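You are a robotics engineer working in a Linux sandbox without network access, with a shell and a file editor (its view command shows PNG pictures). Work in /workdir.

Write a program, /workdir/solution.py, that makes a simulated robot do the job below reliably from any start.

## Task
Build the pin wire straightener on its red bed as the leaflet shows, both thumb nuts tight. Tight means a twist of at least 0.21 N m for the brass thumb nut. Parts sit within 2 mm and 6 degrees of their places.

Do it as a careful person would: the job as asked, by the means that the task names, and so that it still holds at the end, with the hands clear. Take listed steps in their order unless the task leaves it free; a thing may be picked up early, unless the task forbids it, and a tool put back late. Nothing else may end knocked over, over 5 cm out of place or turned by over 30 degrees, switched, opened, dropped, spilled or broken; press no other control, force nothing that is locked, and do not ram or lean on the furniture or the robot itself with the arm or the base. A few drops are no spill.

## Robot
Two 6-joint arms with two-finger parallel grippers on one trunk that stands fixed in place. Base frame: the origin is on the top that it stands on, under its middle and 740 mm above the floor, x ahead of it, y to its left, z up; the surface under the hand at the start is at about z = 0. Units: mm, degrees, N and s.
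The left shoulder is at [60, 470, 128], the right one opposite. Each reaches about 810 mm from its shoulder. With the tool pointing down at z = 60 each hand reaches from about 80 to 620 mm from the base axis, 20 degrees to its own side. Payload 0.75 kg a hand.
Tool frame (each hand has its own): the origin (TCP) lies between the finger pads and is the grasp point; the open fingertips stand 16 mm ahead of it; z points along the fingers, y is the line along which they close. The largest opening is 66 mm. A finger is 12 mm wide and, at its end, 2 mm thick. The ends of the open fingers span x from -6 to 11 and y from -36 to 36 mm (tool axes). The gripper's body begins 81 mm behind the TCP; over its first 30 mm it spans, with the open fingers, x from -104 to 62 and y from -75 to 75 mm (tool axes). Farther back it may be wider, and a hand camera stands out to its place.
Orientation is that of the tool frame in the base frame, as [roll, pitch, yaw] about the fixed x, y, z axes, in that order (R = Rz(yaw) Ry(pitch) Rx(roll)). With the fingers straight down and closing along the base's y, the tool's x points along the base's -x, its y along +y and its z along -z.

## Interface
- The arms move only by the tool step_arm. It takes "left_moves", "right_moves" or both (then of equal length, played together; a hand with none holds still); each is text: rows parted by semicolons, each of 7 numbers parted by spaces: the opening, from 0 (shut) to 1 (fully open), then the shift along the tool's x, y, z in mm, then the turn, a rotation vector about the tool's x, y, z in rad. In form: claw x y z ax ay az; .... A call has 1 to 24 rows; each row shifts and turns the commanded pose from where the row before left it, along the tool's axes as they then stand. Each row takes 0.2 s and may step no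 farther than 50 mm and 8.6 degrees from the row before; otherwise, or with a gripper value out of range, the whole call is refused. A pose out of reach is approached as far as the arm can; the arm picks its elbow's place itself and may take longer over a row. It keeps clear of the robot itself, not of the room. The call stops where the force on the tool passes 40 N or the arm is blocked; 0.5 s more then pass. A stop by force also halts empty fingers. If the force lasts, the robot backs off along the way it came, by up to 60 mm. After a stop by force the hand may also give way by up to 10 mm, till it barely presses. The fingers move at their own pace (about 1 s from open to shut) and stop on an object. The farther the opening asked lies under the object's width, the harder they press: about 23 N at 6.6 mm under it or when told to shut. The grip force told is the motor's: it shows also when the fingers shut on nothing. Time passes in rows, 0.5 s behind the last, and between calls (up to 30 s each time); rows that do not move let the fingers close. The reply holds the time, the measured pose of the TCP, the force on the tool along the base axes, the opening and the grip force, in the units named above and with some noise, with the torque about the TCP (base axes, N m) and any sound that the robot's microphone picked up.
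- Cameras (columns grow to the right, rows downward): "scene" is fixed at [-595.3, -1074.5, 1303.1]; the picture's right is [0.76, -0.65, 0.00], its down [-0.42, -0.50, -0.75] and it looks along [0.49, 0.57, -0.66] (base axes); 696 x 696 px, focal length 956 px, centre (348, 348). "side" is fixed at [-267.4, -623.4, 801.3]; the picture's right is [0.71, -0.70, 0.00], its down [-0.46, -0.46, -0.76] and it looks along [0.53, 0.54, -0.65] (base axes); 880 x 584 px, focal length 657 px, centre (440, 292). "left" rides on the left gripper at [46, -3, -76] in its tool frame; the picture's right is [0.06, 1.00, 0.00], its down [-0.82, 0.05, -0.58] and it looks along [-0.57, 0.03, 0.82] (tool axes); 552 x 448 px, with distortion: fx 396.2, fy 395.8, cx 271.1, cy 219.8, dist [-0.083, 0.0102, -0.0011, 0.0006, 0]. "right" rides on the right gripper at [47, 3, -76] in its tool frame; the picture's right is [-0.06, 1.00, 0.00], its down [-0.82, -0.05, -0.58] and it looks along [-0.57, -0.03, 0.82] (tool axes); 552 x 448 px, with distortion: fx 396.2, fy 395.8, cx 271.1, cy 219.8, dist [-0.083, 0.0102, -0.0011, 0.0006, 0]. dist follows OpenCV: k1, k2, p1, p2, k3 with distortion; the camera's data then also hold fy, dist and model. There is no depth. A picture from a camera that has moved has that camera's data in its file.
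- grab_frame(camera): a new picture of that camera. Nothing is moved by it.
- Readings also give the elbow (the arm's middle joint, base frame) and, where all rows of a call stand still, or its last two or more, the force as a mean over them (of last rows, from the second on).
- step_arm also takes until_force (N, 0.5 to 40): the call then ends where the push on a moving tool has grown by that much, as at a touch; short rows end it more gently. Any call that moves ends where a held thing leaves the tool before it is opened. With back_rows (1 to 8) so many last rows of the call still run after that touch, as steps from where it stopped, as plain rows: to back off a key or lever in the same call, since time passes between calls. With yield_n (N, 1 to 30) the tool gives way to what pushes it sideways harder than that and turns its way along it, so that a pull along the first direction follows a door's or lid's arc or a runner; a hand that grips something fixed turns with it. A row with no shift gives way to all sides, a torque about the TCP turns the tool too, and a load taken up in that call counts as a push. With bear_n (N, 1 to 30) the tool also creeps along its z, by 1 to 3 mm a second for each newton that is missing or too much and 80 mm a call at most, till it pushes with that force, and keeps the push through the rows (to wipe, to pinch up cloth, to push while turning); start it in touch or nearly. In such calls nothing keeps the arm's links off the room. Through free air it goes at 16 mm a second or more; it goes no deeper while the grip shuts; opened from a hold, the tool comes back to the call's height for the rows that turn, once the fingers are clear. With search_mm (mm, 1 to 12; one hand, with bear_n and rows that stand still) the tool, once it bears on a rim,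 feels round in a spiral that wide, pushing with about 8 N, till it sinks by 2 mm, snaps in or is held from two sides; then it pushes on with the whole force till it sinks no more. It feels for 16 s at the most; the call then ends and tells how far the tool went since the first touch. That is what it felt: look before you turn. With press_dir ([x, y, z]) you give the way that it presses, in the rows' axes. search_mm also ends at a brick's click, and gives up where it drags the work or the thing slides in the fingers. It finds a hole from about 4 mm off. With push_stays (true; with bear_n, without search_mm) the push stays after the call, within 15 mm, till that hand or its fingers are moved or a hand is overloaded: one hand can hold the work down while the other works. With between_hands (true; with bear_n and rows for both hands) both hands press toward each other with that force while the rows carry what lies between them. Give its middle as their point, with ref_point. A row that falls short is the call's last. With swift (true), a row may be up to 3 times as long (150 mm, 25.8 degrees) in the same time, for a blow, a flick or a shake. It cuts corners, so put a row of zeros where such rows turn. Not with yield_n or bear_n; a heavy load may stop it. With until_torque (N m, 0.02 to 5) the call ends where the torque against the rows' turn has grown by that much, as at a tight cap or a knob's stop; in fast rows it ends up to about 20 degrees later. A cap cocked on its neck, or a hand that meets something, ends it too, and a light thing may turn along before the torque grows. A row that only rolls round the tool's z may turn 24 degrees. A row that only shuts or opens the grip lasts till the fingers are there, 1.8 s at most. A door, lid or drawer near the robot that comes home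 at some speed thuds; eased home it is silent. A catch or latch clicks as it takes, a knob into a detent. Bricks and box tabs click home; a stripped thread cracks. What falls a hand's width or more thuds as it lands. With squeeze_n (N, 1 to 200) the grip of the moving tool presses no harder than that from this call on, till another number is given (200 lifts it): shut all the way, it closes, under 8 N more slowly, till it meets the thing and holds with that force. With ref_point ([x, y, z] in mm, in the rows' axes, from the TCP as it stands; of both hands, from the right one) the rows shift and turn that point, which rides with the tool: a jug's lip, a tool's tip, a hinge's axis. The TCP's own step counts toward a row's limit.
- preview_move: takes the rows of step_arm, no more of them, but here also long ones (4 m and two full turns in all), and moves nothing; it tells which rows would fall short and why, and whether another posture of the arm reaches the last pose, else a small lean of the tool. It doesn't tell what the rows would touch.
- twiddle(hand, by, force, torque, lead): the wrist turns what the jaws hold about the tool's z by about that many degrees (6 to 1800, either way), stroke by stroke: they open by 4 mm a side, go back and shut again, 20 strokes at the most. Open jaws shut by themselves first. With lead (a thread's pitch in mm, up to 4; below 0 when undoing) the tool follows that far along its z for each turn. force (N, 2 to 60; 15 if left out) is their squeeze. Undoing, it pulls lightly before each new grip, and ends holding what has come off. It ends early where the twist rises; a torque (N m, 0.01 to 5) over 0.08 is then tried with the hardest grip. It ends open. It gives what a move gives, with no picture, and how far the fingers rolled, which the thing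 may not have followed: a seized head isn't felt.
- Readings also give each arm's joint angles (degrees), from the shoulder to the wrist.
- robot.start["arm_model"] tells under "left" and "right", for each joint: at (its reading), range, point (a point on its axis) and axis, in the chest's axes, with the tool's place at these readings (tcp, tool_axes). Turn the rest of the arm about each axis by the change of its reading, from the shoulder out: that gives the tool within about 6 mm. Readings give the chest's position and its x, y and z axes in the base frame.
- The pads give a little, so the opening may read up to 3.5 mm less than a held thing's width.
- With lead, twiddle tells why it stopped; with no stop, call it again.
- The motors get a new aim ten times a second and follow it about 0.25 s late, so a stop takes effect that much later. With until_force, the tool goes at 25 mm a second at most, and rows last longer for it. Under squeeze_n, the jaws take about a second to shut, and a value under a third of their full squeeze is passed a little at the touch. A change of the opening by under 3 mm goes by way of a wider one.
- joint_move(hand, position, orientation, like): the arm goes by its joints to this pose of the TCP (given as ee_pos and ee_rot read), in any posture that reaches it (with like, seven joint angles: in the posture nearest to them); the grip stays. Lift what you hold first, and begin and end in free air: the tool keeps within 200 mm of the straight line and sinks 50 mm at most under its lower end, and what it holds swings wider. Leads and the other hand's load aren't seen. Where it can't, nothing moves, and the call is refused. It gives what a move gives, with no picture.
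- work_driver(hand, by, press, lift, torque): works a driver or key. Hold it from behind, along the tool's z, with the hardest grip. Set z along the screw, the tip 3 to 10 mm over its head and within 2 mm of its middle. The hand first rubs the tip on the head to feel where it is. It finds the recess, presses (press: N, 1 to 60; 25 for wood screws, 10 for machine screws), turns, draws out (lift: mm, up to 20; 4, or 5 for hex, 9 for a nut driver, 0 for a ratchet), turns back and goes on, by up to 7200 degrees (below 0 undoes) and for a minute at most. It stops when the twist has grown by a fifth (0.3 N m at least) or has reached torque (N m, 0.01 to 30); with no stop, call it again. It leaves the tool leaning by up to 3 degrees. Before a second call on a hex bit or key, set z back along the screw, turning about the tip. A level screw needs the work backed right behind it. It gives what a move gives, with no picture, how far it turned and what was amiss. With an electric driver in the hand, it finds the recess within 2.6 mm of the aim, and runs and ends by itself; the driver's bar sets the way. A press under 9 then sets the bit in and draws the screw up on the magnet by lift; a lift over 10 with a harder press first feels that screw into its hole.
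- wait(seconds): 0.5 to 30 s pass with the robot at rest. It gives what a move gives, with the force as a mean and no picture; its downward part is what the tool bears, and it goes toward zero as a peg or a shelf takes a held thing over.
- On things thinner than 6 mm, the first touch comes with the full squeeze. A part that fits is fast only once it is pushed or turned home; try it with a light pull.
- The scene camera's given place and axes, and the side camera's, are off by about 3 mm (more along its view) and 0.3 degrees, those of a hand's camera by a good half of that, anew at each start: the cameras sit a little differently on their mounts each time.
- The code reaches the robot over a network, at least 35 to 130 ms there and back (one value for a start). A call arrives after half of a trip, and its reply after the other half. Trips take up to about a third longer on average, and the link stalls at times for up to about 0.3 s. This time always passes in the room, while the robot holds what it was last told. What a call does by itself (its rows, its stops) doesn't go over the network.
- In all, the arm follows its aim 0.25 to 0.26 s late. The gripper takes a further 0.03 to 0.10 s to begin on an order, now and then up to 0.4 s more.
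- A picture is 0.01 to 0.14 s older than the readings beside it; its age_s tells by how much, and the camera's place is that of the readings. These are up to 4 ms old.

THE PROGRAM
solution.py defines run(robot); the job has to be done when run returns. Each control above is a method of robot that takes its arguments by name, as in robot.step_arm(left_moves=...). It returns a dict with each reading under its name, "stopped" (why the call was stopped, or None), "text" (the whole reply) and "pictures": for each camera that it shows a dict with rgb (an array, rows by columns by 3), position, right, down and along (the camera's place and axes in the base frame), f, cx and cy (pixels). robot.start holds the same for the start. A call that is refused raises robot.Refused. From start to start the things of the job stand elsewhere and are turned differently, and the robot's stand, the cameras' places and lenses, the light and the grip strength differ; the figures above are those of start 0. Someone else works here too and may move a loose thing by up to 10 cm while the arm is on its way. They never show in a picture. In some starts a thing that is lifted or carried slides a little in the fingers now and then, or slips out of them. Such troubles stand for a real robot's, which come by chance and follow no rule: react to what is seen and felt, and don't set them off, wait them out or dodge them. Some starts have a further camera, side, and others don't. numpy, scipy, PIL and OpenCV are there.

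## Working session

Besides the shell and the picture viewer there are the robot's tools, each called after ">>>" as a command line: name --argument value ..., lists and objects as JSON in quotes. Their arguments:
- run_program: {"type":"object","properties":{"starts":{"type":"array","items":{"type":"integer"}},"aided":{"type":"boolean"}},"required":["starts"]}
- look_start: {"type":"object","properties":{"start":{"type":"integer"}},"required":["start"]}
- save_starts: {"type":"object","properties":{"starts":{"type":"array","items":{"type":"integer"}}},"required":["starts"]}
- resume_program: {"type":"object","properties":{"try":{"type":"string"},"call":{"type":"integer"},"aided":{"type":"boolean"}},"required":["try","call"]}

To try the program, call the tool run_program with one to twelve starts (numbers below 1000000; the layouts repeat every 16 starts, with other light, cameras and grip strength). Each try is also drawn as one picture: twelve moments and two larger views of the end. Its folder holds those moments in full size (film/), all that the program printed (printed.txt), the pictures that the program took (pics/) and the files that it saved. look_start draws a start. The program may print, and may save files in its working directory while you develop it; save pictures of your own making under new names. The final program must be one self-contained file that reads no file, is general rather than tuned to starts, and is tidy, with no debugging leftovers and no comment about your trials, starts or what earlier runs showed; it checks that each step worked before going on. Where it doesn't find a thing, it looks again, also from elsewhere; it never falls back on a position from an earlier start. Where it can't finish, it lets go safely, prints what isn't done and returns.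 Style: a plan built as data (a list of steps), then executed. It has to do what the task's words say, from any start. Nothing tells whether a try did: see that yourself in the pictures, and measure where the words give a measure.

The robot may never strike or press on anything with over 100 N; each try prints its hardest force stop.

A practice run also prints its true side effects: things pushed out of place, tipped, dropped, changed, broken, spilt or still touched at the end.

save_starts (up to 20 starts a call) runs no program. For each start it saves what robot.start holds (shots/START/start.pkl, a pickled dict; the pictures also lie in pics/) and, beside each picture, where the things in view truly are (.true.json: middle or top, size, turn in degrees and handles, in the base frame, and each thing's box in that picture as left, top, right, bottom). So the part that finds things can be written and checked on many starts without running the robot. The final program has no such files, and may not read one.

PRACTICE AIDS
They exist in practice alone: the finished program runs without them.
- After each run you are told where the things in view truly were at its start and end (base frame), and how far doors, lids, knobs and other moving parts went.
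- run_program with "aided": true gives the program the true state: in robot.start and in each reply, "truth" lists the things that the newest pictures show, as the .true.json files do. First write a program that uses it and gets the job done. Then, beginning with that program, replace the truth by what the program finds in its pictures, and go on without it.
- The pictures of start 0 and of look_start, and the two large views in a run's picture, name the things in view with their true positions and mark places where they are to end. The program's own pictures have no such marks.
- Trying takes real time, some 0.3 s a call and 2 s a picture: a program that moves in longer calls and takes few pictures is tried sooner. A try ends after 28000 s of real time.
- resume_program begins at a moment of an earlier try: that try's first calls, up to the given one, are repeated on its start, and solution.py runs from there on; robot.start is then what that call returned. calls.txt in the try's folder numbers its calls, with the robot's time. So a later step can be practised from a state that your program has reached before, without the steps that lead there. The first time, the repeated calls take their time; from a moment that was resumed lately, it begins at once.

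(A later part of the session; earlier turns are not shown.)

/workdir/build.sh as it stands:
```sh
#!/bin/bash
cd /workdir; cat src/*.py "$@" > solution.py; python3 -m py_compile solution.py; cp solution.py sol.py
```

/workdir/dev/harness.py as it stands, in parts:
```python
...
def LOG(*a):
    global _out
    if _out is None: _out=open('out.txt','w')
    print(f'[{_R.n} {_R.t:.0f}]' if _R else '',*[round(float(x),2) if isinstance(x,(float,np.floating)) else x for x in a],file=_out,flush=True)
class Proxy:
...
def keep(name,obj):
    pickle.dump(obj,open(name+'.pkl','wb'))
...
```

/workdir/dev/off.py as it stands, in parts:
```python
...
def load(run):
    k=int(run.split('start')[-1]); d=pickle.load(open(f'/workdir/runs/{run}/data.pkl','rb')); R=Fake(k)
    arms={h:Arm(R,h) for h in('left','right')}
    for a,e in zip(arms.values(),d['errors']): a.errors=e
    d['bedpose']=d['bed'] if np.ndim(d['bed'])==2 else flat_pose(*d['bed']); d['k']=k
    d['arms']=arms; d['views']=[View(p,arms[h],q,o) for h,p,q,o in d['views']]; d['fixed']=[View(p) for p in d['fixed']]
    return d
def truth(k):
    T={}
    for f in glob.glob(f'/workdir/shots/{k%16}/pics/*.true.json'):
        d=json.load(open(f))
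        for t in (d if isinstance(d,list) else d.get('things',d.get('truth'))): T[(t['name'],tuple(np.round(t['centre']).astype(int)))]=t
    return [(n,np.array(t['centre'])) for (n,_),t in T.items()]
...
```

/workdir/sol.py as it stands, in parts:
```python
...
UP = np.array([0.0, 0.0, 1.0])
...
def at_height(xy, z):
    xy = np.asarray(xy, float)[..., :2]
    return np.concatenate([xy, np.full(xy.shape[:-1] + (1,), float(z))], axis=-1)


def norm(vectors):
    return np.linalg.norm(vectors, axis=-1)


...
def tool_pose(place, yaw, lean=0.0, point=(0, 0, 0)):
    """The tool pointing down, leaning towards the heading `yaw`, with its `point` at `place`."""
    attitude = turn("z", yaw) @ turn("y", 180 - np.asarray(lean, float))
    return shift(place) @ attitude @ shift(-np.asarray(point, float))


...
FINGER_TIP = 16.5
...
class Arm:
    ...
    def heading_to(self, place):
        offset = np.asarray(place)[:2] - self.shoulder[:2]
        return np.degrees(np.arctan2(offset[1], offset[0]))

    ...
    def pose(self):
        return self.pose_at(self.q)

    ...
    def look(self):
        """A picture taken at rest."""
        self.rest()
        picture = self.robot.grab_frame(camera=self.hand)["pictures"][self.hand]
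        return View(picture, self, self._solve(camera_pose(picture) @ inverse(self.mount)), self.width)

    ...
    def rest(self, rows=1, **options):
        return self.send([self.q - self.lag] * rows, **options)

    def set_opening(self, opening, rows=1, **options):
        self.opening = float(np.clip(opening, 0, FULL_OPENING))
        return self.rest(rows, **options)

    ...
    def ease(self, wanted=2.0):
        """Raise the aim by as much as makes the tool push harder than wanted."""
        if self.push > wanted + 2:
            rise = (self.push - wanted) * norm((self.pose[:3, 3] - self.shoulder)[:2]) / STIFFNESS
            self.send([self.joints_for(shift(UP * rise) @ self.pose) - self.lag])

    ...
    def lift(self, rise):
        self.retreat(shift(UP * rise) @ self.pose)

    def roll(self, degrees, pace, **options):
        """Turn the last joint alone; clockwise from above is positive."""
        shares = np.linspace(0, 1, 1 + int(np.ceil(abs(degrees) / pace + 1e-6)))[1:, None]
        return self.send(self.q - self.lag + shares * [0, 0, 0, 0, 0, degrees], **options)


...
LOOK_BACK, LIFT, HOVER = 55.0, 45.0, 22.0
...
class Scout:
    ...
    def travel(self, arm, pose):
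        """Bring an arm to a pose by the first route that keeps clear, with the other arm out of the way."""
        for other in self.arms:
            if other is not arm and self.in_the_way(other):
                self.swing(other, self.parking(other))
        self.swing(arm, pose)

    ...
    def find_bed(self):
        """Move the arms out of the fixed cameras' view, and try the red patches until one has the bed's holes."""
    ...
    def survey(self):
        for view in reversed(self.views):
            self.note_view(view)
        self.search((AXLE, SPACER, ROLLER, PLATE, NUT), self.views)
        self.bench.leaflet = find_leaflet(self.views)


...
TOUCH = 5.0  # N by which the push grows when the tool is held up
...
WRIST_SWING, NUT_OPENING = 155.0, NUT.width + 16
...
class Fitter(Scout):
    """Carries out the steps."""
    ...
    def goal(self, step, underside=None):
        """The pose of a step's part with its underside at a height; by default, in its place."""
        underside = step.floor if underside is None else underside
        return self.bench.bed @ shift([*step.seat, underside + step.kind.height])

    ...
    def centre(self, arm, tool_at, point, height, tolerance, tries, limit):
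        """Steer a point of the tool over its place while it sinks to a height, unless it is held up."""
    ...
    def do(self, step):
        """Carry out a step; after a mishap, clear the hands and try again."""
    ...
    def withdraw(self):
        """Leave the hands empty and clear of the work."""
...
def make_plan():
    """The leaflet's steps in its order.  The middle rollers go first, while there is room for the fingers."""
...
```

>>> run_program --starts '[104,105,106,107,108,110,111,112,114,117,118,125]'

```text
start 104: the program ran to its end; ended at 1170 s after 1013 calls; force stops 0; side effects: none; picture: runs/021_start104/film.png
truly, at the start (base frame, mm): roller axle middle [330.0, 324.0, 34.0], turned -90.0 degrees; brass spacer middle [221.0, 92.0, 5.0], turned 177.0 degrees; grooved roller middle [83.0, -337.0, 9.0], turned 152.0 degrees; roller axle middle [330.0, 282.0, 34.0], turned -90.0 degrees; brass spacer middle [205.0, 52.0, 5.0], turned 16.0 degrees; grooved roller middle [190.0, -50.0, 9.0], turned -134.0 degrees; roller axle middle [330.0, 240.0, 34.0], turned -90.0 degrees; brass spacer middle [225.0, 136.0, 5.0], turned -127.0 degrees; grooved roller middle [270.0, -199.0, 9.0], turned -88.0 degrees; roller axle middle [330.0, 198.0, 34.0], turned -90.0 degrees; brass spacer middle [90.0, -117.0, 5.0], turned 168.0 degrees; grooved roller middle [172.0, -371.0, 9.0], turned 86.0 degrees; roller axle middle [330.0, 156.0, 34.0], turned -90.0 degrees; brass spacer middle [144.0, 5.0, 5.0], turned -29.0 degrees; grooved roller middle [359.0, -161.0, 9.0], turned -68.0 degrees; black bridge plate middle [350.0, -330.0, 21.0], turned -90.0 degrees
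truly, at the end (base frame, mm): roller axle middle [298.0, 15.0, 32.0], turned -124.0 degrees; brass spacer middle [297.0, -40.0, 25.0], turned 133.0 degrees; grooved roller middle [298.0, 15.0, 38.0], turned -66.0 degrees; roller axle middle [263.0, -12.0, 32.0], turned -134.0 degrees; brass spacer middle [297.0, -96.0, 25.0], turned 54.0 degrees; grooved roller middle [298.0, -40.0, 38.0], turned 160.0 degrees; roller axle middle [298.0, -40.0, 32.0], turned -132.0 degrees; brass spacer middle [262.0, -12.0, 25.0], turned -119.0 degrees; grooved roller middle [262.0, -68.0, 38.0], turned -171.0 degrees; roller axle middle [263.0, -68.0, 32.0], turned -87.0 degrees; brass spacer middle [297.0, 16.0, 25.0], turned 146.0 degrees; grooved roller middle [297.0, -96.0, 38.0], turned 168.0 degrees; roller axle middle [298.0, -96.0, 32.0], turned -148.0 degrees; brass spacer middle [262.0, -68.0, 25.0], turned -52.0 degrees; grooved roller middle [263.0, -12.0, 38.0], turned -90.0 degrees; black bridge plate middle [281.0, -41.0, 51.0], turned -90.0 degrees

start 105: the program ran to its end; ended at 1212 s after 1031 calls; force stops 0; side effects: none; picture: runs/021_start105/film.png
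truly, at the start (base frame, mm): roller axle middle [380.0, 374.0, 34.0], turned -90.0 degrees; brass spacer middle [412.0, -33.0, 5.0], turned -149.0 degrees; grooved roller middle [206.0, -248.0, 9.0], turned 68.0 degrees; roller axle middle [380.0, 332.0, 34.0], turned -90.0 degrees; brass spacer middle [199.0, 289.0, 5.0], turned -108.0 degrees; grooved roller middle [239.0, -433.0, 9.0], turned 133.0 degrees; roller axle middle [380.0, 290.0, 34.0], turned -90.0 degrees; brass spacer middle [415.0, 66.0, 5.0], turned -134.0 degrees; grooved roller middle [196.0, -162.0, 9.0], turned -74.0 degrees; roller axle middle [380.0, 248.0, 34.0], turned -90.0 degrees; brass spacer middle [247.0, 310.0, 5.0], turned -43.0 degrees; grooved roller middle [288.0, -151.0, 9.0], turned -151.0 degrees; roller axle middle [380.0, 206.0, 34.0], turned -90.0 degrees; brass spacer middle [162.0, 43.0, 5.0], turned -118.0 degrees; grooved roller middle [264.0, 21.0, 9.0], turned -54.0 degrees; black bridge plate middle [400.0, -280.0, 21.0], turned -90.0 degrees
truly, at the end (base frame, mm): roller axle middle [347.0, 66.0, 32.0], turned -124.0 degrees; brass spacer middle [347.0, -46.0, 25.0], turned -111.0 degrees; grooved roller middle [347.0, -46.0, 38.0], turned 113.0 degrees; roller axle middle [312.0, 38.0, 32.0], turned -125.0 degrees; brass spacer middle [312.0, 38.0, 25.0], turned -107.0 degrees; grooved roller middle [347.0, 66.0, 38.0], turned -78.0 degrees; roller axle middle [348.0, 10.0, 32.0], turned -126.0 degrees; brass spacer middle [312.0, -18.0, 25.0], turned -156.0 degrees; grooved roller middle [312.0, 39.0, 38.0], turned -21.0 degrees; roller axle middle [312.0, -18.0, 32.0], turned -125.0 degrees; brass spacer middle [347.0, 66.0, 25.0], turned -58.0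 degrees; grooved roller middle [312.0, -17.0, 38.0], turned 164.0 degrees; roller axle middle [347.0, -46.0, 32.0], turned -131.0 degrees; brass spacer middle [348.0, 10.0, 25.0], turned -95.0 degrees; grooved roller middle [348.0, 10.0, 38.0], turned -127.0 degrees; black bridge plate middle [331.0, 10.0, 51.0], turned -90.0 degrees

start 106: the program ran to its end; ended at 1144 s after 1016 calls; force stops 0; side effects: none; picture: runs/021_start106/film.png
truly, at the start (base frame, mm): roller axle middle [380.0, 324.0, 34.0], turned -90.0 degrees; brass spacer middle [354.0, 110.0, 5.0], turned -43.0 degrees; grooved roller middle [153.0, 4.0, 9.0], turned -82.0 degrees; roller axle middle [380.0, 282.0, 34.0], turned -90.0 degrees; brass spacer middle [277.0, 202.0, 5.0], turned 49.0 degrees; grooved roller middle [179.0, -98.0, 9.0], turned 101.0 degrees; roller axle middle [380.0, 240.0, 34.0], turned -90.0 degrees; brass spacer middle [418.0, 159.0, 5.0], turned -81.0 degrees; grooved roller middle [229.0, -295.0, 9.0], turned -12.0 degrees; roller axle middle [380.0, 198.0, 34.0], turned -90.0 degrees; brass spacer middle [262.0, -135.0, 5.0], turned -66.0 degrees; grooved roller middle [324.0, -278.0, 9.0], turned 89.0 degrees; roller axle middle [380.0, 156.0, 34.0], turned -90.0 degrees; brass spacer middle [201.0, 179.0, 5.0], turned -77.0 degrees; grooved roller middle [485.0, -306.0, 9.0], turned 84.0 degrees; black bridge plate middle [400.0, -330.0, 21.0], turned -90.0 degrees
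truly, at the end (base frame, mm): roller axle middle [348.0, 16.0, 32.0], turned -124.0 degrees; brass spacer middle [313.0, -68.0, 25.0], turned -15.0 degrees; grooved roller middle [312.0, -68.0, 38.0], turned -150.0 degrees; roller axle middle [313.0, -12.0, 32.0], turned -127.0 degrees; brass spacer middle [313.0, -12.0, 25.0], turned 42.0 degrees; grooved roller middle [347.0, -40.0, 38.0], turned 33.0 degrees; roller axle middle [347.0, -40.0, 32.0], turned -125.0 degrees; brass spacer middle [347.0, -40.0, 25.0], turned 47.0 degrees; grooved roller middle [347.0, -96.0, 38.0], turned 47.0 degrees; roller axle middle [312.0, -68.0, 32.0], turned -135.0 degrees; brass spacer middle [347.0, -96.0, 25.0], turned -15.0 degrees; grooved roller middle [313.0, -12.0, 38.0], turned 43.0 degrees; roller axle middle [347.0, -96.0, 32.0], turned -144.0 degrees; brass spacer middle [348.0, 16.0, 25.0], turned -85.0 degrees; grooved roller middle [348.0, 16.0, 38.0], turned 136.0 degrees; black bridge plate middle [330.0, -40.0, 51.0], turned -90.0 degrees

start 107: the program ran to its end; ended at 1221 s after 1033 calls; force stops 0; side effects: none; picture: runs/021_start107/film.png
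truly, at the start (base frame, mm): roller axle middle [330.0, 324.0, 34.0], turned -90.0 degrees; brass spacer middle [150.0, -16.0, 5.0], turned -18.0 degrees; grooved roller middle [407.0, -150.0, 9.0], turned -87.0 degrees; roller axle middle [330.0, 282.0, 34.0], turned -90.0 degrees; brass spacer middle [351.0, 70.0, 5.0], turned -53.0 degrees; grooved roller middle [465.0, -300.0, 9.0], turned -132.0 degrees; roller axle middle [330.0, 240.0, 34.0], turned -90.0 degrees; brass spacer middle [248.0, 232.0, 5.0], turned 55.0 degrees; grooved roller middle [231.0, -328.0, 9.0], turned 58.0 degrees; roller axle middle [330.0, 198.0, 34.0], turned -90.0 degrees; brass spacer middle [199.0, 154.0, 5.0], turned -120.0 degrees; grooved roller middle [155.0, 67.0, 9.0], turned 63.0 degrees; roller axle middle [330.0, 156.0, 34.0], turned -90.0 degrees; brass spacer middle [290.0, 110.0, 5.0], turned -48.0 degrees; grooved roller middle [136.0, -187.0, 9.0], turned 34.0 degrees; black bridge plate middle [350.0, -330.0, 21.0], turned -90.0 degrees
truly, at the end (base frame, mm): roller axle middle [298.0, 16.0, 32.0], turned -125.0 degrees; brass spacer middle [298.0, -96.0, 25.0], turned -40.0 degrees; grooved roller middle [297.0, -40.0, 38.0], turned -135.0 degrees; roller axle middle [263.0, -12.0, 32.0], turned -125.0 degrees; brass spacer middle [263.0, -68.0, 25.0], turned 60.0 degrees; grooved roller middle [298.0, 16.0, 38.0], turned -102.0 degrees; roller axle middle [298.0, -40.0, 32.0], turned -136.0 degrees; brass spacer middle [298.0, 16.0, 25.0], turned 48.0 degrees; grooved roller middle [298.0, -95.0, 38.0], turned 119.0 degrees; roller axle middle [263.0, -68.0, 32.0], turned -77.0 degrees; brass spacer middle [263.0, -12.0, 25.0], turned -111.0 degrees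; grooved roller middle [263.0, -67.0, 38.0], turned -3.0 degrees; roller axle middle [298.0, -96.0, 32.0], turned -148.0 degrees; brass spacer middle [298.0, -40.0, 25.0], turned -17.0 degrees; grooved roller middle [263.0, -11.0, 38.0], turned 132.0 degrees; black bridge plate middle [281.0, -40.0, 51.0], turned -90.0 degrees

start 108: the program ran to its end; ended at 1161 s after 992 calls; force stops 0; side effects: none; picture: runs/021_start108/film.png
truly, at the start (base frame, mm): roller axle middle [380.0, 324.0, 34.0], turned -90.0 degrees; brass spacer middle [262.0, -32.0, 5.0], turned 92.0 degrees; grooved roller middle [197.0, -222.0, 9.0], turned 115.0 degrees; roller axle middle [380.0, 282.0, 34.0], turned -90.0 degrees; brass spacer middle [313.0, 229.0, 5.0], turned 98.0 degrees; grooved roller middle [281.0, -473.0, 9.0], turned 29.0 degrees; roller axle middle [380.0, 240.0, 34.0], turned -90.0 degrees; brass spacer middle [401.0, -46.0, 5.0], turned 164.0 degrees; grooved roller middle [493.0, -411.0, 9.0], turned 42.0 degrees; roller axle middle [380.0, 198.0, 34.0], turned -90.0 degrees; brass spacer middle [425.0, 104.0, 5.0], turned 119.0 degrees; grooved roller middle [31.0, -326.0, 9.0], turned 56.0 degrees; roller axle middle [380.0, 156.0, 34.0], turned -90.0 degrees; brass spacer middle [450.0, -70.0, 5.0], turned 64.0 degrees; grooved roller middle [166.0, -360.0, 9.0], turned -127.0 degrees; black bridge plate middle [400.0, -330.0, 21.0], turned -90.0 degrees
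truly, at the end (base frame, mm): roller axle middle [348.0, 16.0, 32.0], turned -127.0 degrees; brass spacer middle [313.0, -68.0, 25.0], turned 145.0 degrees; grooved roller middle [348.0, -40.0, 38.0], turned 140.0 degrees; roller axle middle [312.0, -13.0, 32.0], turned -124.0 degrees; brass spacer middle [348.0, 16.0, 25.0], turned 82.0 degrees; grooved roller middle [348.0, 16.0, 38.0], turned 150.0 degrees; roller axle middle [348.0, -40.0, 32.0], turned -134.0 degrees; brass spacer middle [348.0, -96.0, 25.0], turned -143.0 degrees; grooved roller middle [348.0, -95.0, 38.0], turned 140.0 degrees; roller axle middle [313.0, -68.0, 32.0], turned -134.0 degrees; brass spacer middle [312.0, -12.0, 25.0], turned 104.0 degrees; grooved roller middle [312.0, -13.0, 38.0], turned 131.0 degrees; roller axle middle [348.0, -96.0, 32.0], turned -146.0 degrees; brass spacer middle [348.0, -40.0, 25.0], turned 72.0 degrees; grooved roller middle [313.0, -68.0, 38.0], turned -164.0 degrees; black bridge plate middle [331.0, -40.0, 51.0], turned -90.0 degrees

start 110: the program ran to its end; ended at 1103 s after 1016 calls; force stops 0; side effects: none; picture: runs/021_start110/film.png
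truly, at the start (base frame, mm): roller axle middle [380.0, 324.0, 34.0], turned -90.0 degrees; brass spacer middle [355.0, 374.0, 5.0], turned 6.0 degrees; grooved roller middle [226.0, -455.0, 9.0], turned -149.0 degrees; roller axle middle [380.0, 282.0, 34.0], turned -90.0 degrees; brass spacer middle [421.0, -185.0, 5.0], turned -118.0 degrees; grooved roller middle [176.0, -282.0, 9.0], turned 17.0 degrees; roller axle middle [380.0, 240.0, 34.0], turned -90.0 degrees; brass spacer middle [156.0, 47.0, 5.0], turned -98.0 degrees; grooved roller middle [217.0, -97.0, 9.0], turned 71.0 degrees; roller axle middle [380.0, 198.0, 34.0], turned -90.0 degrees; brass spacer middle [222.0, 359.0, 5.0], turned -138.0 degrees; grooved roller middle [563.0, -364.0, 9.0], turned 59.0 degrees; roller axle middle [380.0, 156.0, 34.0], turned -90.0 degrees; brass spacer middle [575.0, 232.0, 5.0], turned 5.0 degrees; grooved roller middle [112.0, -79.0, 9.0], turned 68.0 degrees; black bridge plate middle [400.0, -330.0, 21.0], turned -90.0 degrees
truly, at the end (base frame, mm): roller axle middle [348.0, 16.0, 32.0], turned -120.0 degrees; brass spacer middle [348.0, 16.0, 25.0], turned -24.0 degrees; grooved roller middle [348.0, 16.0, 38.0], turned 24.0 degrees; roller axle middle [313.0, -12.0, 32.0], turned -136.0 degrees; brass spacer middle [347.0, -96.0, 25.0], turned -126.0 degrees; grooved roller middle [313.0, -12.0, 38.0], turned -44.0 degrees; roller axle middle [348.0, -40.0, 32.0], turned -140.0 degrees; brass spacer middle [313.0, -68.0, 25.0], turned -121.0 degrees; grooved roller middle [348.0, -40.0, 38.0], turned 4.0 degrees; roller axle middle [313.0, -68.0, 32.0], turned -146.0 degrees; brass spacer middle [313.0, -12.0, 25.0], turned -71.0 degrees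; grooved roller middle [347.0, -96.0, 38.0], turned -84.0 degrees; roller axle middle [347.0, -96.0, 32.0], turned -147.0 degrees; grooved roller middle [313.0, -67.0, 38.0], turned -1.0 degrees; black bridge plate middle [331.0, -40.0, 51.0], turned -90.0 degrees; brass thumb nut middle [330.0, -138.0, 62.0], turned -60.0 degrees

start 111: the program ran to its end; ended at 1110 s after 1020 calls; force stops 0; side effects: none; picture: runs/021_start111/film.png
truly, at the start (base frame, mm): roller axle middle [380.0, 374.0, 34.0], turned -90.0 degrees; brass spacer middle [225.0, 58.0, 5.0], turned -146.0 degrees; grooved roller middle [121.0, 1.0, 9.0], turned 15.0 degrees; roller axle middle [380.0, 332.0, 34.0], turned -90.0 degrees; brass spacer middle [238.0, 430.0, 5.0], turned -53.0 degrees; grooved roller middle [257.0, -293.0, 9.0], turned 80.0 degrees; roller axle middle [380.0, 290.0, 34.0], turned -90.0 degrees; brass spacer middle [392.0, 157.0, 5.0], turned 172.0 degrees; grooved roller middle [443.0, -37.0, 9.0], turned 32.0 degrees; roller axle middle [380.0, 248.0, 34.0], turned -90.0 degrees; brass spacer middle [423.0, 206.0, 5.0], turned -65.0 degrees; grooved roller middle [224.0, -12.0, 9.0], turned -50.0 degrees; roller axle middle [380.0, 206.0, 34.0], turned -90.0 degrees; brass spacer middle [274.0, 250.0, 5.0], turned -173.0 degrees; grooved roller middle [534.0, -251.0, 9.0], turned 117.0 degrees; black bridge plate middle [400.0, -280.0, 21.0], turned -90.0 degrees
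truly, at the end (base frame, mm): roller axle middle [348.0, 67.0, 32.0], turned -124.0 degrees; brass spacer middle [347.0, -46.0, 25.0], turned -153.0 degrees; grooved roller middle [313.0, 38.0, 38.0], turned 52.0 degrees; roller axle middle [313.0, 38.0, 32.0], turned -122.0 degrees; brass spacer middle [348.0, 66.0, 25.0], turned -92.0 degrees; grooved roller middle [348.0, -46.0, 38.0], turned 148.0 degrees; roller axle middle [347.0, 10.0, 32.0], turned -124.0 degrees; brass spacer middle [313.0, -18.0, 25.0], turned 59.0 degrees; grooved roller middle [347.0, 11.0, 38.0], turned 62.0 degrees; roller axle middle [313.0, -17.0, 32.0], turned -126.0 degrees; brass spacer middle [347.0, 10.0, 25.0], turned 46.0 degrees; grooved roller middle [313.0, -17.0, 38.0], turned -106.0 degrees; roller axle middle [348.0, -46.0, 32.0], turned -124.0 degrees; brass spacer middle [313.0, 38.0, 25.0], turned 179.0 degrees; grooved roller middle [348.0, 67.0, 38.0], turned 177.0 degrees; black bridge plate middle [330.0, 11.0, 51.0], turned -90.0 degrees

start 112: the program ran to its end; ended at 1149 s after 1024 calls; force stops 0; side effects: none; picture: runs/021_start112/film.png
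truly, at the start (base frame, mm): roller axle middle [330.0, 374.0, 34.0], turned -90.0 degrees; brass spacer middle [195.0, 316.0, 5.0], turned -106.0 degrees; grooved roller middle [185.0, -158.0, 9.0], turned -65.0 degrees; roller axle middle [330.0, 332.0, 34.0], turned -90.0 degrees; brass spacer middle [183.0, 76.0, 5.0], turned -138.0 degrees; grooved roller middle [421.0, -298.0, 9.0], turned 11.0 degrees; roller axle middle [330.0, 290.0, 34.0], turned -90.0 degrees; brass spacer middle [80.0, 233.0, 5.0], turned -74.0 degrees; grooved roller middle [98.0, -321.0, 9.0], turned 170.0 degrees; roller axle middle [330.0, 248.0, 34.0], turned -90.0 degrees; brass spacer middle [271.0, 338.0, 5.0], turned 104.0 degrees; grooved roller middle [218.0, -348.0, 9.0], turned -75.0 degrees; roller axle middle [330.0, 206.0, 34.0], turned -90.0 degrees; brass spacer middle [345.0, 60.0, 5.0], turned -140.0 degrees; grooved roller middle [110.0, -16.0, 9.0], turned 1.0 degrees; black bridge plate middle [350.0, -280.0, 21.0], turned -90.0 degrees
truly, at the end (base frame, mm): roller axle middle [298.0, 66.0, 32.0], turned -126.0 degrees; brass spacer middle [262.0, 38.0, 25.0], turned -106.0 degrees; grooved roller middle [263.0, -17.0, 38.0], turned -125.0 degrees; roller axle middle [262.0, 38.0, 32.0], turned -123.0 degrees; brass spacer middle [262.0, -18.0, 25.0], turned -123.0 degrees; grooved roller middle [262.0, 39.0, 38.0], turned 124.0 degrees; roller axle middle [298.0, 10.0, 32.0], turned -122.0 degrees; brass spacer middle [298.0, 10.0, 25.0], turned -44.0 degrees; grooved roller middle [298.0, 67.0, 38.0], turned -39.0 degrees; roller axle middle [263.0, -18.0, 32.0], turned -111.0 degrees; brass spacer middle [298.0, 66.0, 25.0], turned 75.0 degrees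; grooved roller middle [298.0, -45.0, 38.0], turned -6.0 degrees; roller axle middle [298.0, -46.0, 32.0], turned -89.0 degrees; brass spacer middle [298.0, -46.0, 25.0], turned -12.0 degrees; grooved roller middle [298.0, 11.0, 38.0], turned 46.0 degrees; black bridge plate middle [280.0, 10.0, 51.0], turned -90.0 degrees

start 114: the program ran to its end; ended at 1200 s after 1054 calls; force stops 0; side effects: none; picture: runs/021_start114/film.png
truly, at the start (base frame, mm): roller axle middle [380.0, 424.0, 34.0], turned -90.0 degrees; brass spacer middle [256.0, 493.0, 5.0], turned -143.0 degrees; grooved roller middle [262.0, 201.0, 9.0], turned -12.0 degrees; roller axle middle [380.0, 382.0, 34.0], turned -90.0 degrees; brass spacer middle [458.0, 102.0, 5.0], turned 75.0 degrees; grooved roller middle [279.0, -152.0, 9.0], turned 108.0 degrees; roller axle middle [380.0, 340.0, 34.0], turned -90.0 degrees; brass spacer middle [251.0, -41.0, 5.0], turned -76.0 degrees; grooved roller middle [241.0, -311.0, 9.0], turned 168.0 degrees; roller axle middle [380.0, 298.0, 34.0], turned -90.0 degrees; brass spacer middle [459.0, 47.0, 5.0], turned -143.0 degrees; grooved roller middle [181.0, -13.0, 9.0], turned 26.0 degrees; roller axle middle [380.0, 256.0, 34.0], turned -90.0 degrees; brass spacer middle [108.0, 204.0, 5.0], turned -74.0 degrees; grooved roller middle [305.0, -219.0, 9.0], turned -86.0 degrees; black bridge plate middle [400.0, -230.0, 21.0], turned -90.0 degrees
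truly, at the end (base frame, mm): roller axle middle [348.0, 117.0, 32.0], turned -123.0 degrees; brass spacer middle [348.0, 117.0, 25.0], turned 164.0 degrees; grooved roller middle [348.0, 60.0, 38.0], turned 26.0 degrees; roller axle middle [312.0, 88.0, 32.0], turned -126.0 degrees; brass spacer middle [348.0, 60.0, 25.0], turned 67.0 degrees; grooved roller middle [312.0, 88.0, 38.0], turned 168.0 degrees; roller axle middle [348.0, 60.0, 32.0], turned -121.0 degrees; brass spacer middle [348.0, 4.0, 25.0], turned -91.0 degrees; grooved roller middle [348.0, 117.0, 38.0], turned -13.0 degrees; roller axle middle [312.0, 33.0, 32.0], turned -125.0 degrees; brass spacer middle [312.0, 32.0, 25.0], turned -151.0 degrees; grooved roller middle [312.0, 33.0, 38.0], turned 116.0 degrees; roller axle middle [347.0, 4.0, 32.0], turned -126.0 degrees; brass spacer middle [312.0, 88.0, 25.0], turned -50.0 degrees; grooved roller middle [348.0, 4.0, 38.0], turned 154.0 degrees; black bridge plate middle [330.0, 61.0, 51.0], turned -90.0 degrees

start 117: the program ran to its end; ended at 1184 s after 1018 calls; force stops 0; side effects: none; picture: runs/021_start117/film.png
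truly, at the start (base frame, mm): roller axle middle [380.0, 474.0, 34.0], turned -90.0 degrees; brass spacer middle [416.0, 345.0, 5.0], turned -18.0 degrees; grooved roller middle [174.0, 153.0, 9.0], turned -57.0 degrees; roller axle middle [380.0, 432.0, 34.0], turned -90.0 degrees; brass spacer middle [398.0, 258.0, 5.0], turned 130.0 degrees; grooved roller middle [179.0, -105.0, 9.0], turned -38.0 degrees; roller axle middle [380.0, 390.0, 34.0], turned -90.0 degrees; grooved roller middle [171.0, -292.0, 9.0], turned 103.0 degrees; roller axle middle [380.0, 348.0, 34.0], turned -90.0 degrees; brass spacer middle [236.0, 323.0, 5.0], turned -61.0 degrees; grooved roller middle [186.0, -186.0, 9.0], turned 91.0 degrees; roller axle middle [380.0, 306.0, 34.0], turned -90.0 degrees; brass spacer middle [453.0, 82.0, 5.0], turned 49.0 degrees; grooved roller middle [295.0, -162.0, 9.0], turned -48.0 degrees; black bridge plate middle [400.0, -180.0, 21.0], turned -90.0 degrees; brass thumb nut middle [412.0, 178.0, 9.0], turned 64.0 degrees
truly, at the end (base frame, mm): roller axle middle [347.0, 166.0, 32.0], turned -133.0 degrees; grooved roller middle [348.0, 111.0, 38.0], turned 4.0 degrees; roller axle middle [313.0, 138.0, 32.0], turned -137.0 degrees; brass spacer middle [313.0, 82.0, 25.0], turned 10.0 degrees; grooved roller middle [313.0, 83.0, 38.0], turned 52.0 degrees; roller axle middle [348.0, 110.0, 32.0], turned -125.0 degrees; grooved roller middle [347.0, 166.0, 38.0], turned 11.0 degrees; roller axle middle [313.0, 82.0, 32.0], turned -126.0 degrees; brass spacer middle [348.0, 110.0, 25.0], turned -75.0 degrees; grooved roller middle [347.0, 54.0, 38.0], turned -60.0 degrees; roller axle middle [347.0, 54.0, 32.0], turned -107.0 degrees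; brass spacer middle [347.0, 53.0, 25.0], turned 34.0 degrees; grooved roller middle [313.0, 138.0, 38.0], turned 4.0 degrees; black bridge plate middle [330.0, 110.0, 51.0], turned -90.0 degrees; brass thumb nut middle [330.0, 12.0, 62.0], turned -8.0 degrees; brass thumb nut middle [330.0, 208.0, 62.0], turned -87.0 degrees

start 118: the program ran to its end; ended at 1307 s after 1067 calls; force stops 0; side effects: none; picture: runs/021_start118/film.png
truly, at the start (base frame, mm): roller axle middle [330.0, 324.0, 34.0], turned -90.0 degrees; brass spacer middle [361.0, 302.0, 5.0], turned -179.0 degrees; grooved roller middle [158.0, -83.0, 9.0], turned 54.0 degrees; roller axle middle [330.0, 282.0, 34.0], turned -90.0 degrees; brass spacer middle [195.0, 104.0, 5.0], turned 128.0 degrees; grooved roller middle [150.0, -159.0, 9.0], turned 35.0 degrees; roller axle middle [330.0, 240.0, 34.0], turned -90.0 degrees; brass spacer middle [205.0, 289.0, 5.0], turned 120.0 degrees; grooved roller middle [57.0, -267.0, 9.0], turned -173.0 degrees; roller axle middle [330.0, 198.0, 34.0], turned -90.0 degrees; brass spacer middle [58.0, 96.0, 5.0], turned -151.0 degrees; grooved roller middle [496.0, -258.0, 9.0], turned -175.0 degrees; roller axle middle [330.0, 156.0, 34.0], turned -90.0 degrees; brass spacer middle [376.0, 128.0, 5.0], turned -60.0 degrees; grooved roller middle [180.0, -268.0, 9.0], turned -152.0 degrees; black bridge plate middle [350.0, -330.0, 21.0], turned -90.0 degrees
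truly, at the end (base frame, mm): roller axle middle [298.0, 16.0, 32.0], turned -116.0 degrees; brass spacer middle [298.0, 16.0, 25.0], turned -97.0 degrees; grooved roller middle [297.0, -40.0, 38.0], turned -21.0 degrees; roller axle middle [262.0, -12.0, 32.0], turned -147.0 degrees; brass spacer middle [298.0, -96.0, 25.0], turned 117.0 degrees; grooved roller middle [263.0, -68.0, 38.0], turned -18.0 degrees; roller axle middle [297.0, -40.0, 32.0], turned -136.0 degrees; brass spacer middle [262.0, -12.0, 25.0], turned 150.0 degrees; grooved roller middle [298.0, 16.0, 38.0], turned 151.0 degrees; roller axle middle [263.0, -68.0, 32.0], turned -136.0 degrees; brass spacer middle [298.0, -40.0, 25.0], turned 179.0 degrees; grooved roller middle [298.0, -96.0, 38.0], turned -2.0 degrees; roller axle middle [298.0, -96.0, 32.0], turned -151.0 degrees; brass spacer middle [262.0, -68.0, 25.0], turned 9.0 degrees; grooved roller middle [262.0, -12.0, 38.0], turned 156.0 degrees; black bridge plate middle [280.0, -40.0, 51.0], turned -90.0 degrees

start 125: the program ran to its end; ended at 1273 s after 1064 calls; force stops 0; side effects: none; picture: runs/021_start125/film.png
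truly, at the start (base frame, mm): roller axle middle [380.0, 574.0, 34.0], turned -90.0 degrees; brass spacer middle [553.0, 441.0, 5.0], turned -59.0 degrees; grooved roller middle [208.0, -190.0, 9.0], turned 19.0 degrees; roller axle middle [380.0, 532.0, 34.0], turned -90.0 degrees; brass spacer middle [280.0, 434.0, 5.0], turned 30.0 degrees; grooved roller middle [326.0, -39.0, 9.0], turned 105.0 degrees; roller axle middle [380.0, 490.0, 34.0], turned -90.0 degrees; brass spacer middle [267.0, 312.0, 5.0], turned -112.0 degrees; grooved roller middle [297.0, -134.0, 9.0], turned -37.0 degrees; roller axle middle [380.0, 448.0, 34.0], turned -90.0 degrees; brass spacer middle [252.0, 494.0, 5.0], turned -41.0 degrees; grooved roller middle [250.0, 109.0, 9.0], turned -22.0 degrees; roller axle middle [380.0, 406.0, 34.0], turned -90.0 degrees; brass spacer middle [445.0, 387.0, 5.0], turned 32.0 degrees; grooved roller middle [45.0, 158.0, 9.0], turned 158.0 degrees; black bridge plate middle [400.0, -80.0, 21.0], turned -90.0 degrees
truly, at the end (base frame, mm): roller axle middle [348.0, 266.0, 32.0], turned -146.0 degrees; grooved roller middle [348.0, 266.0, 38.0], turned 125.0 degrees; roller axle middle [312.0, 238.0, 32.0], turned -148.0 degrees; brass spacer middle [348.0, 210.0, 25.0], turned -6.0 degrees; grooved roller middle [313.0, 183.0, 38.0], turned 173.0 degrees; roller axle middle [348.0, 210.0, 32.0], turned -143.0 degrees; brass spacer middle [347.0, 154.0, 25.0], turned -178.0 degrees; grooved roller middle [347.0, 154.0, 38.0], turned -142.0 degrees; roller axle middle [313.0, 182.0, 32.0], turned -144.0 degrees; brass spacer middle [312.0, 238.0, 25.0], turned -100.0 degrees; grooved roller middle [348.0, 210.0, 38.0], turned 1.0 degrees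; roller axle middle [347.0, 154.0, 32.0], turned -125.0 degrees; brass spacer middle [313.0, 182.0, 25.0], turned 122.0 degrees; grooved roller middle [312.0, 238.0, 38.0], turned -119.0 degrees; black bridge plate middle [330.0, 210.0, 51.0], turned -90.0 degrees; brass thumb nut middle [330.0, 112.0, 62.0], turned 27.0 degrees
```

```bash
cd /workdir; cat > dev/rep.py <<'E'
import sys,glob,re,numpy as np
for d in sorted(glob.glob(f'/workdir/runs/{sys.argv[1]}_*'),key=lambda d:int(d.split('start')[-1])):
    L=open(d+'/out.txt').read(); tw=[]
    for m in re.finditer(r'tighten [-\d.]+ \[([^\]]*)\]',L):
        a=np.array(m.group(1).split(),float); tw.append(round(float(np.convolve(a,np.ones(3)/3,'valid').max()),2) if len(a)>2 else round(float(a.max()),2))
    tr=[re.sub(r'the arm was stopped in row \d+ \(\w+ hand\): ','',t)[:44] for t in re.findall(r'TROUBLE (.*)',L)]
    nuts=re.findall(r'  nut ([\d.]+) ([\d.]+)',L)
    print(d.split('start')[-1],'END' if 'END' in L else 'NOEND','stalls',L.count('STALL'),'twist',tw,'last',nuts[-1] if nuts else None,'snd',re.findall(r'heard: (\w+)',L),tr)
E
python3 dev/rep.py 021
```

```text
104 END stalls 2 twist [0.28, 0.37, 0.4] last ('54.52', '0.9') snd [] []
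105 END stalls 1 twist [0.38, 0.36] last ('52.64', '0.9') snd [] []
106 END stalls 3 twist [0.34, 0.37] last ('54.05', '0.87') snd [] []
107 END stalls 1 twist [0.36, 0.36] last ('54.53', '0.75') snd [] []
108 END stalls 0 twist [0.37, 0.37] last ('53.68', '0.88') snd [] []
110 END stalls 1 twist [0.37, 0.39] last ('54.54', '0.75') snd [] []
111 END stalls 0 twist [0.28, 0.36, 0.37] last ('54.58', '0.96') snd [] []
112 END stalls 0 twist [0.31, 0.4] last ('53.97', '0.76') snd [] []
114 END stalls 2 twist [0.38, 0.39] last ('54.46', '0.78') snd [] []
117 END stalls 1 twist [0.51, 0.37] last ('54.09', '0.88') snd [] ['the roller is not where it was']
118 END stalls 2 twist [0.38, 0.38] last ('52.63', '0.82') snd [] ['the spacer slipped out of the fingers', 'the fingers did not close well on the spacer', 'the spacer is not where it was']
125 END stalls 0 twist [0.35, 0.42] last ('55.27', '0.96') snd [] []
```

View /workdir/runs/021_start105/film.png

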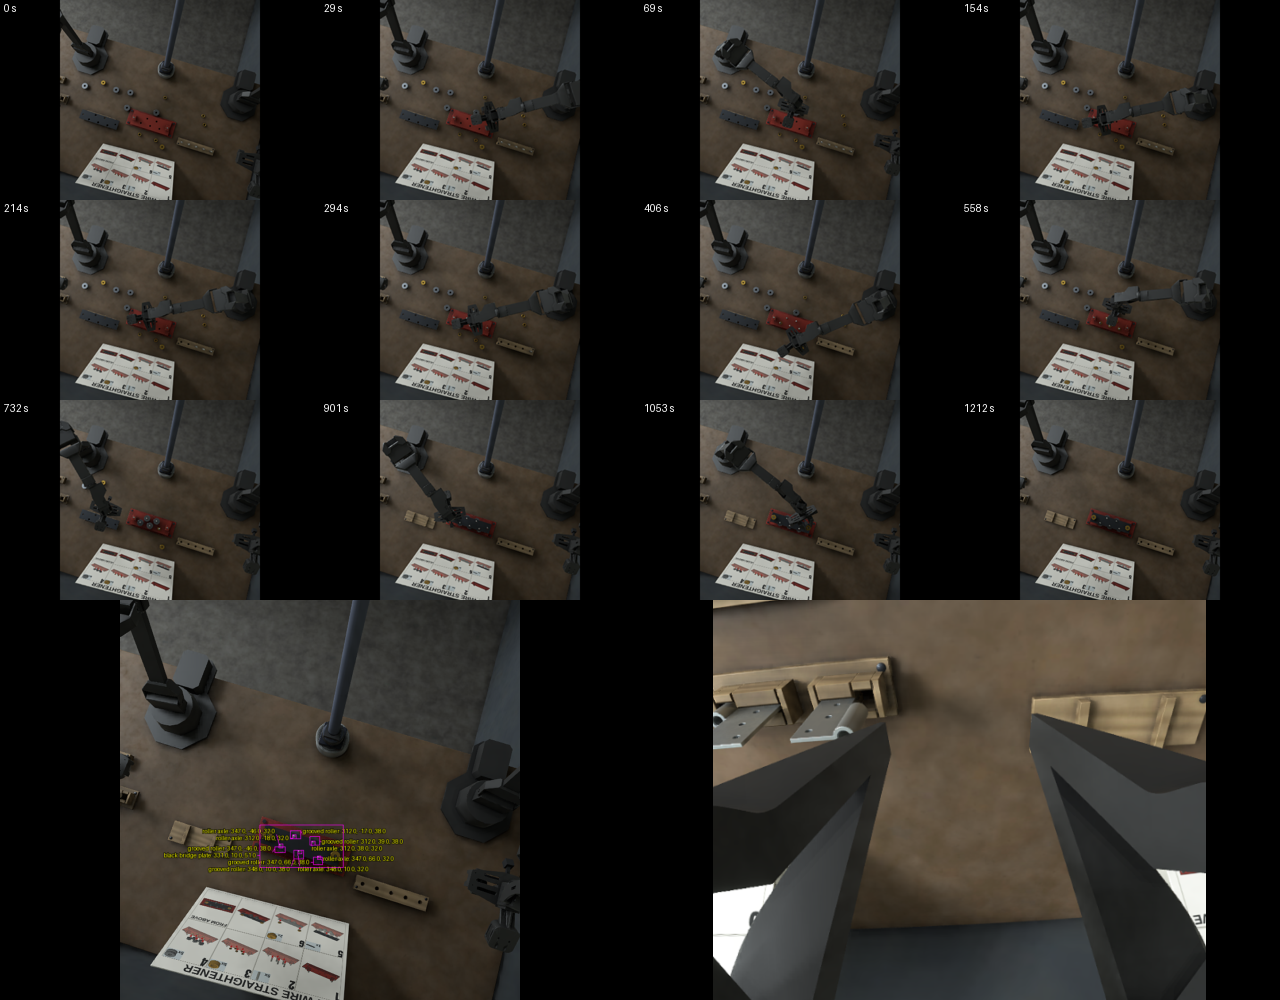

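```bash
cd /workdir/runs; for k in 104 111 112 117; do echo == $k; grep -E "tighten |  nut " 021_start$k/out.txt | grep -A1 tighten | grep -v "^--" | cut -c1-200; grep "  stroke" 021_start$k/out.txt | awk '{printf "%s/%s ", $7,$6}'; echo; done; python3 - <<'E'
import glob,re,numpy as np,pickle
for f in sorted(glob.glob('021_*/trace.pkl')):
    T=pickle.load(open(f,'rb')); L=open(f.replace('trace.pkl','out.txt')).read()
    free=np.array([float(x) for x in re.findall(r'stroke \S+ \S+ False (\S+)',L)])
    back=np.array([r['M'][2] for r in T if r['q'][5]-r['q0'][5]<-150 and r['w']>40])
    print(f[9:12],'fwd',free.mean().round(3),free.std().round(3),'back',back.mean().round(3),'grip',re.findall(r'tighten .*\] (\S+)',L))
E
```

```text
== 104
[885 989]    tighten 166.07 [0.06 0.31 0.27 0.25 0.19 0.2  0.14 0.13 0.24] 31.7
[888 991]   nut 54.33 0.96 0.56
[901 1007]    tighten -146.94 [-0.1   0.15  0.18  0.27  0.34  0.36  0.4 ] 31.5
[904 1009]   nut 54.35 0.99 0.53
[1007 1156]    tighten 162.78 [0.14 0.25 0.31 0.3  0.33 0.41 0.46] 32.1
[1010 1158]   nut 54.52 0.9 0.63
0.02/False 0.03/False 0.06/False 0.04/False 0.02/False 0.04/False -0.22/True -0.4/True 0.04/False 0.06/False 0.02/False 0.03/False 0.04/False 0.02/False -0.13/True 
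== 111
[863 919]    tighten 165.03 [0.12 0.21 0.24 0.24 0.24 0.26 0.34] 33.2
[866 921]   nut 53.51 0.98 0.67
[884 941]    tighten -133.28 [0.07 0.08 0.12 0.17 0.14 0.16 0.18 0.22 0.26 0.31 0.32 0.36 0.4 ] 33.5
[887 943]   nut 54.31 0.96 0.42
[1015 1103]    tighten -125.36 [0.05 0.28 0.28 0.28 0.35 0.37 0.4 ] 32.8
[1018 1105]   nut 54.58 0.96 0.46
0.03/False 0.04/False 0.06/False 0.04/False 0.02/False 0.03/False -0.03/True -0.07/True 0.05/False 0.05/False 0.04/False 0.06/False 0.02/False 0.04/False 0.15/False -0.23/True 
== 112
[888 979]    tighten -77.47 [-0.06  0.09  0.13  0.25  0.27  0.27  0.35  0.28  0.31  0.24  0.24  0.23  0.07  0.16  0.09  0.13  0.14  0.22  0.23  0.19  0.2   0.35] 22.3
[891 981]   nut 54.33 0.93 0.17
[1019 1142]    tighten -95.79 [0.08 0.2  0.21 0.28 0.24 0.21 0.14 0.28 0.12 0.14 0.2  0.17 0.2  0.23 0.15 0.33 0.4  0.48] 21.6
[1022 1144]   nut 53.97 0.76 0.14
0.06/False 0.07/False 0.05/False 0.04/False 0.03/False 0.02/False 0.01/False -0.31/True 0.06/False -0.01/False 0.0/False 0.06/False 0.03/False 0.01/False 0.09/False -0.15/True 
== 117
[900 1031]    tighten -94.97 [0.01 0.16 0.24 0.21 0.3  0.36 0.33 0.35 0.33 0.26 0.05 0.21 0.13 0.16 0.16 0.23 0.25 0.27 0.12 0.42 0.53 0.57] 28.6
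[903 1033]   nut 53.18 0.89 0.04
[1013 1177]    tighten -117.54 [-0.02  0.16  0.16  0.28  0.31  0.4   0.39] 28.6
[1016 1179]   nut 54.09 0.88 0.66
0.03/False 0.04/False 0.05/False 0.05/False 0.02/False 0.03/False 0.02/False -0.28/True 0.03/False 0.04/False 0.02/False 0.03/False 0.06/False 0.05/False 0.04/False -0.31/True 
104 fwd 0.035 0.014 back -0.008 grip ['31.7', '31.5', '32.1']
105 fwd 0.027 0.016 back 0.001 grip ['33.0', '33.0']
106 fwd 0.036 0.026 back 0.0 grip ['23.3', '23.5']
107 fwd 0.031 0.027 back 0.004 grip ['33.4', '33.4']
108 fwd 0.036 0.023 back 0.002 grip ['30.8', '31.2']
110 fwd 0.028 0.032 back -0.003 grip ['29.5', '29.9']
111 fwd 0.048 0.032 back 0.01 grip ['33.2', '33.5', '32.8']
112 fwd 0.037 0.028 back -0.002 grip ['22.3', '21.6']
114 fwd 0.028 0.016 back 0.005 grip ['33.0', '33.0']
117 fwd 0.036 0.012 back -0.001 grip ['28.6', '28.6']
118 fwd 0.031 0.035 back 0.004 grip ['33.0', '33.3']
125 fwd 0.034 0.023 back -0.004 grip ['33.3', '33.5']
```

```bash
cd /workdir && cat > dev/t_tight.py <<'E'
def run(robot):
    global _R
    _R=robot=Proxy(robot); b=Fitter(robot)
    def ang(arm,stud):
        arm.look(); T=[t for t in (_R.truth or []) if 'nut' in t['name'] and norm(np.array(t['centre'][:2])-stud[:2])<25]
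        return T and {k:v for k,v in T[0].items() if k in('centre','turn','turned','yaw','turn_deg')} or (_R.truth and [t['name'] for t in _R.truth])
    try:
        b.find_bed(); b.survey()
        for step in make_plan()[15:]:
            b.do(step)
            if step.verb=='tighten':
                stud=b.goal(step)[:3,3]; arm=min(b.arms,key=lambda a:norm(a.pose[:3,3]-stud)); point=UP*FINGER_TIP
                tool_at=lambda z: tool_pose(at_height(stud,z),arm.heading_to(stud)+60,0,point)
                b.travel(arm,tool_at(100)); LOG('TEST angle',ang(arm,stud),_R.truth and list(_R.truth[0]))
                for tq,d in ((0.21,1),(0.25,1),(0.3,1),(0.1,-1),(0.15,-1),(0.2,-1),(0.25,-1)):
                    b.centre(arm,tool_at,point,60,1.0,9,arm.push+TOUCH); arm.ease(); arm.set_opening(0); arm.rest(2); q0=arm.q[5]; m0=arm.twist
                    r=arm.roll(d*23,1.01,until_torque=tq); m1=arm.twist; q1=arm.q[5]; arm.rest(2); m2=arm.twist
                    arm.set_opening(NUT_OPENING); LOG('TEST',tq,d,'stop',bool(r['stopped']),'dq',q1-q0,'M',m0,m1,m2,'grip',r[arm.hand+'_finger_force'],ang(arm,stud))
                arm.lift(LIFT)
        b.withdraw(); LOG('END')
    except Trouble as e: print('trouble',e)
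    except Exception: print('crash'); LOG(traceback.format_exc())
    finally: keep('trace',_T)
E
./build.sh dev/harness.py dev/t_tight.py
```

```text
(no output)
```

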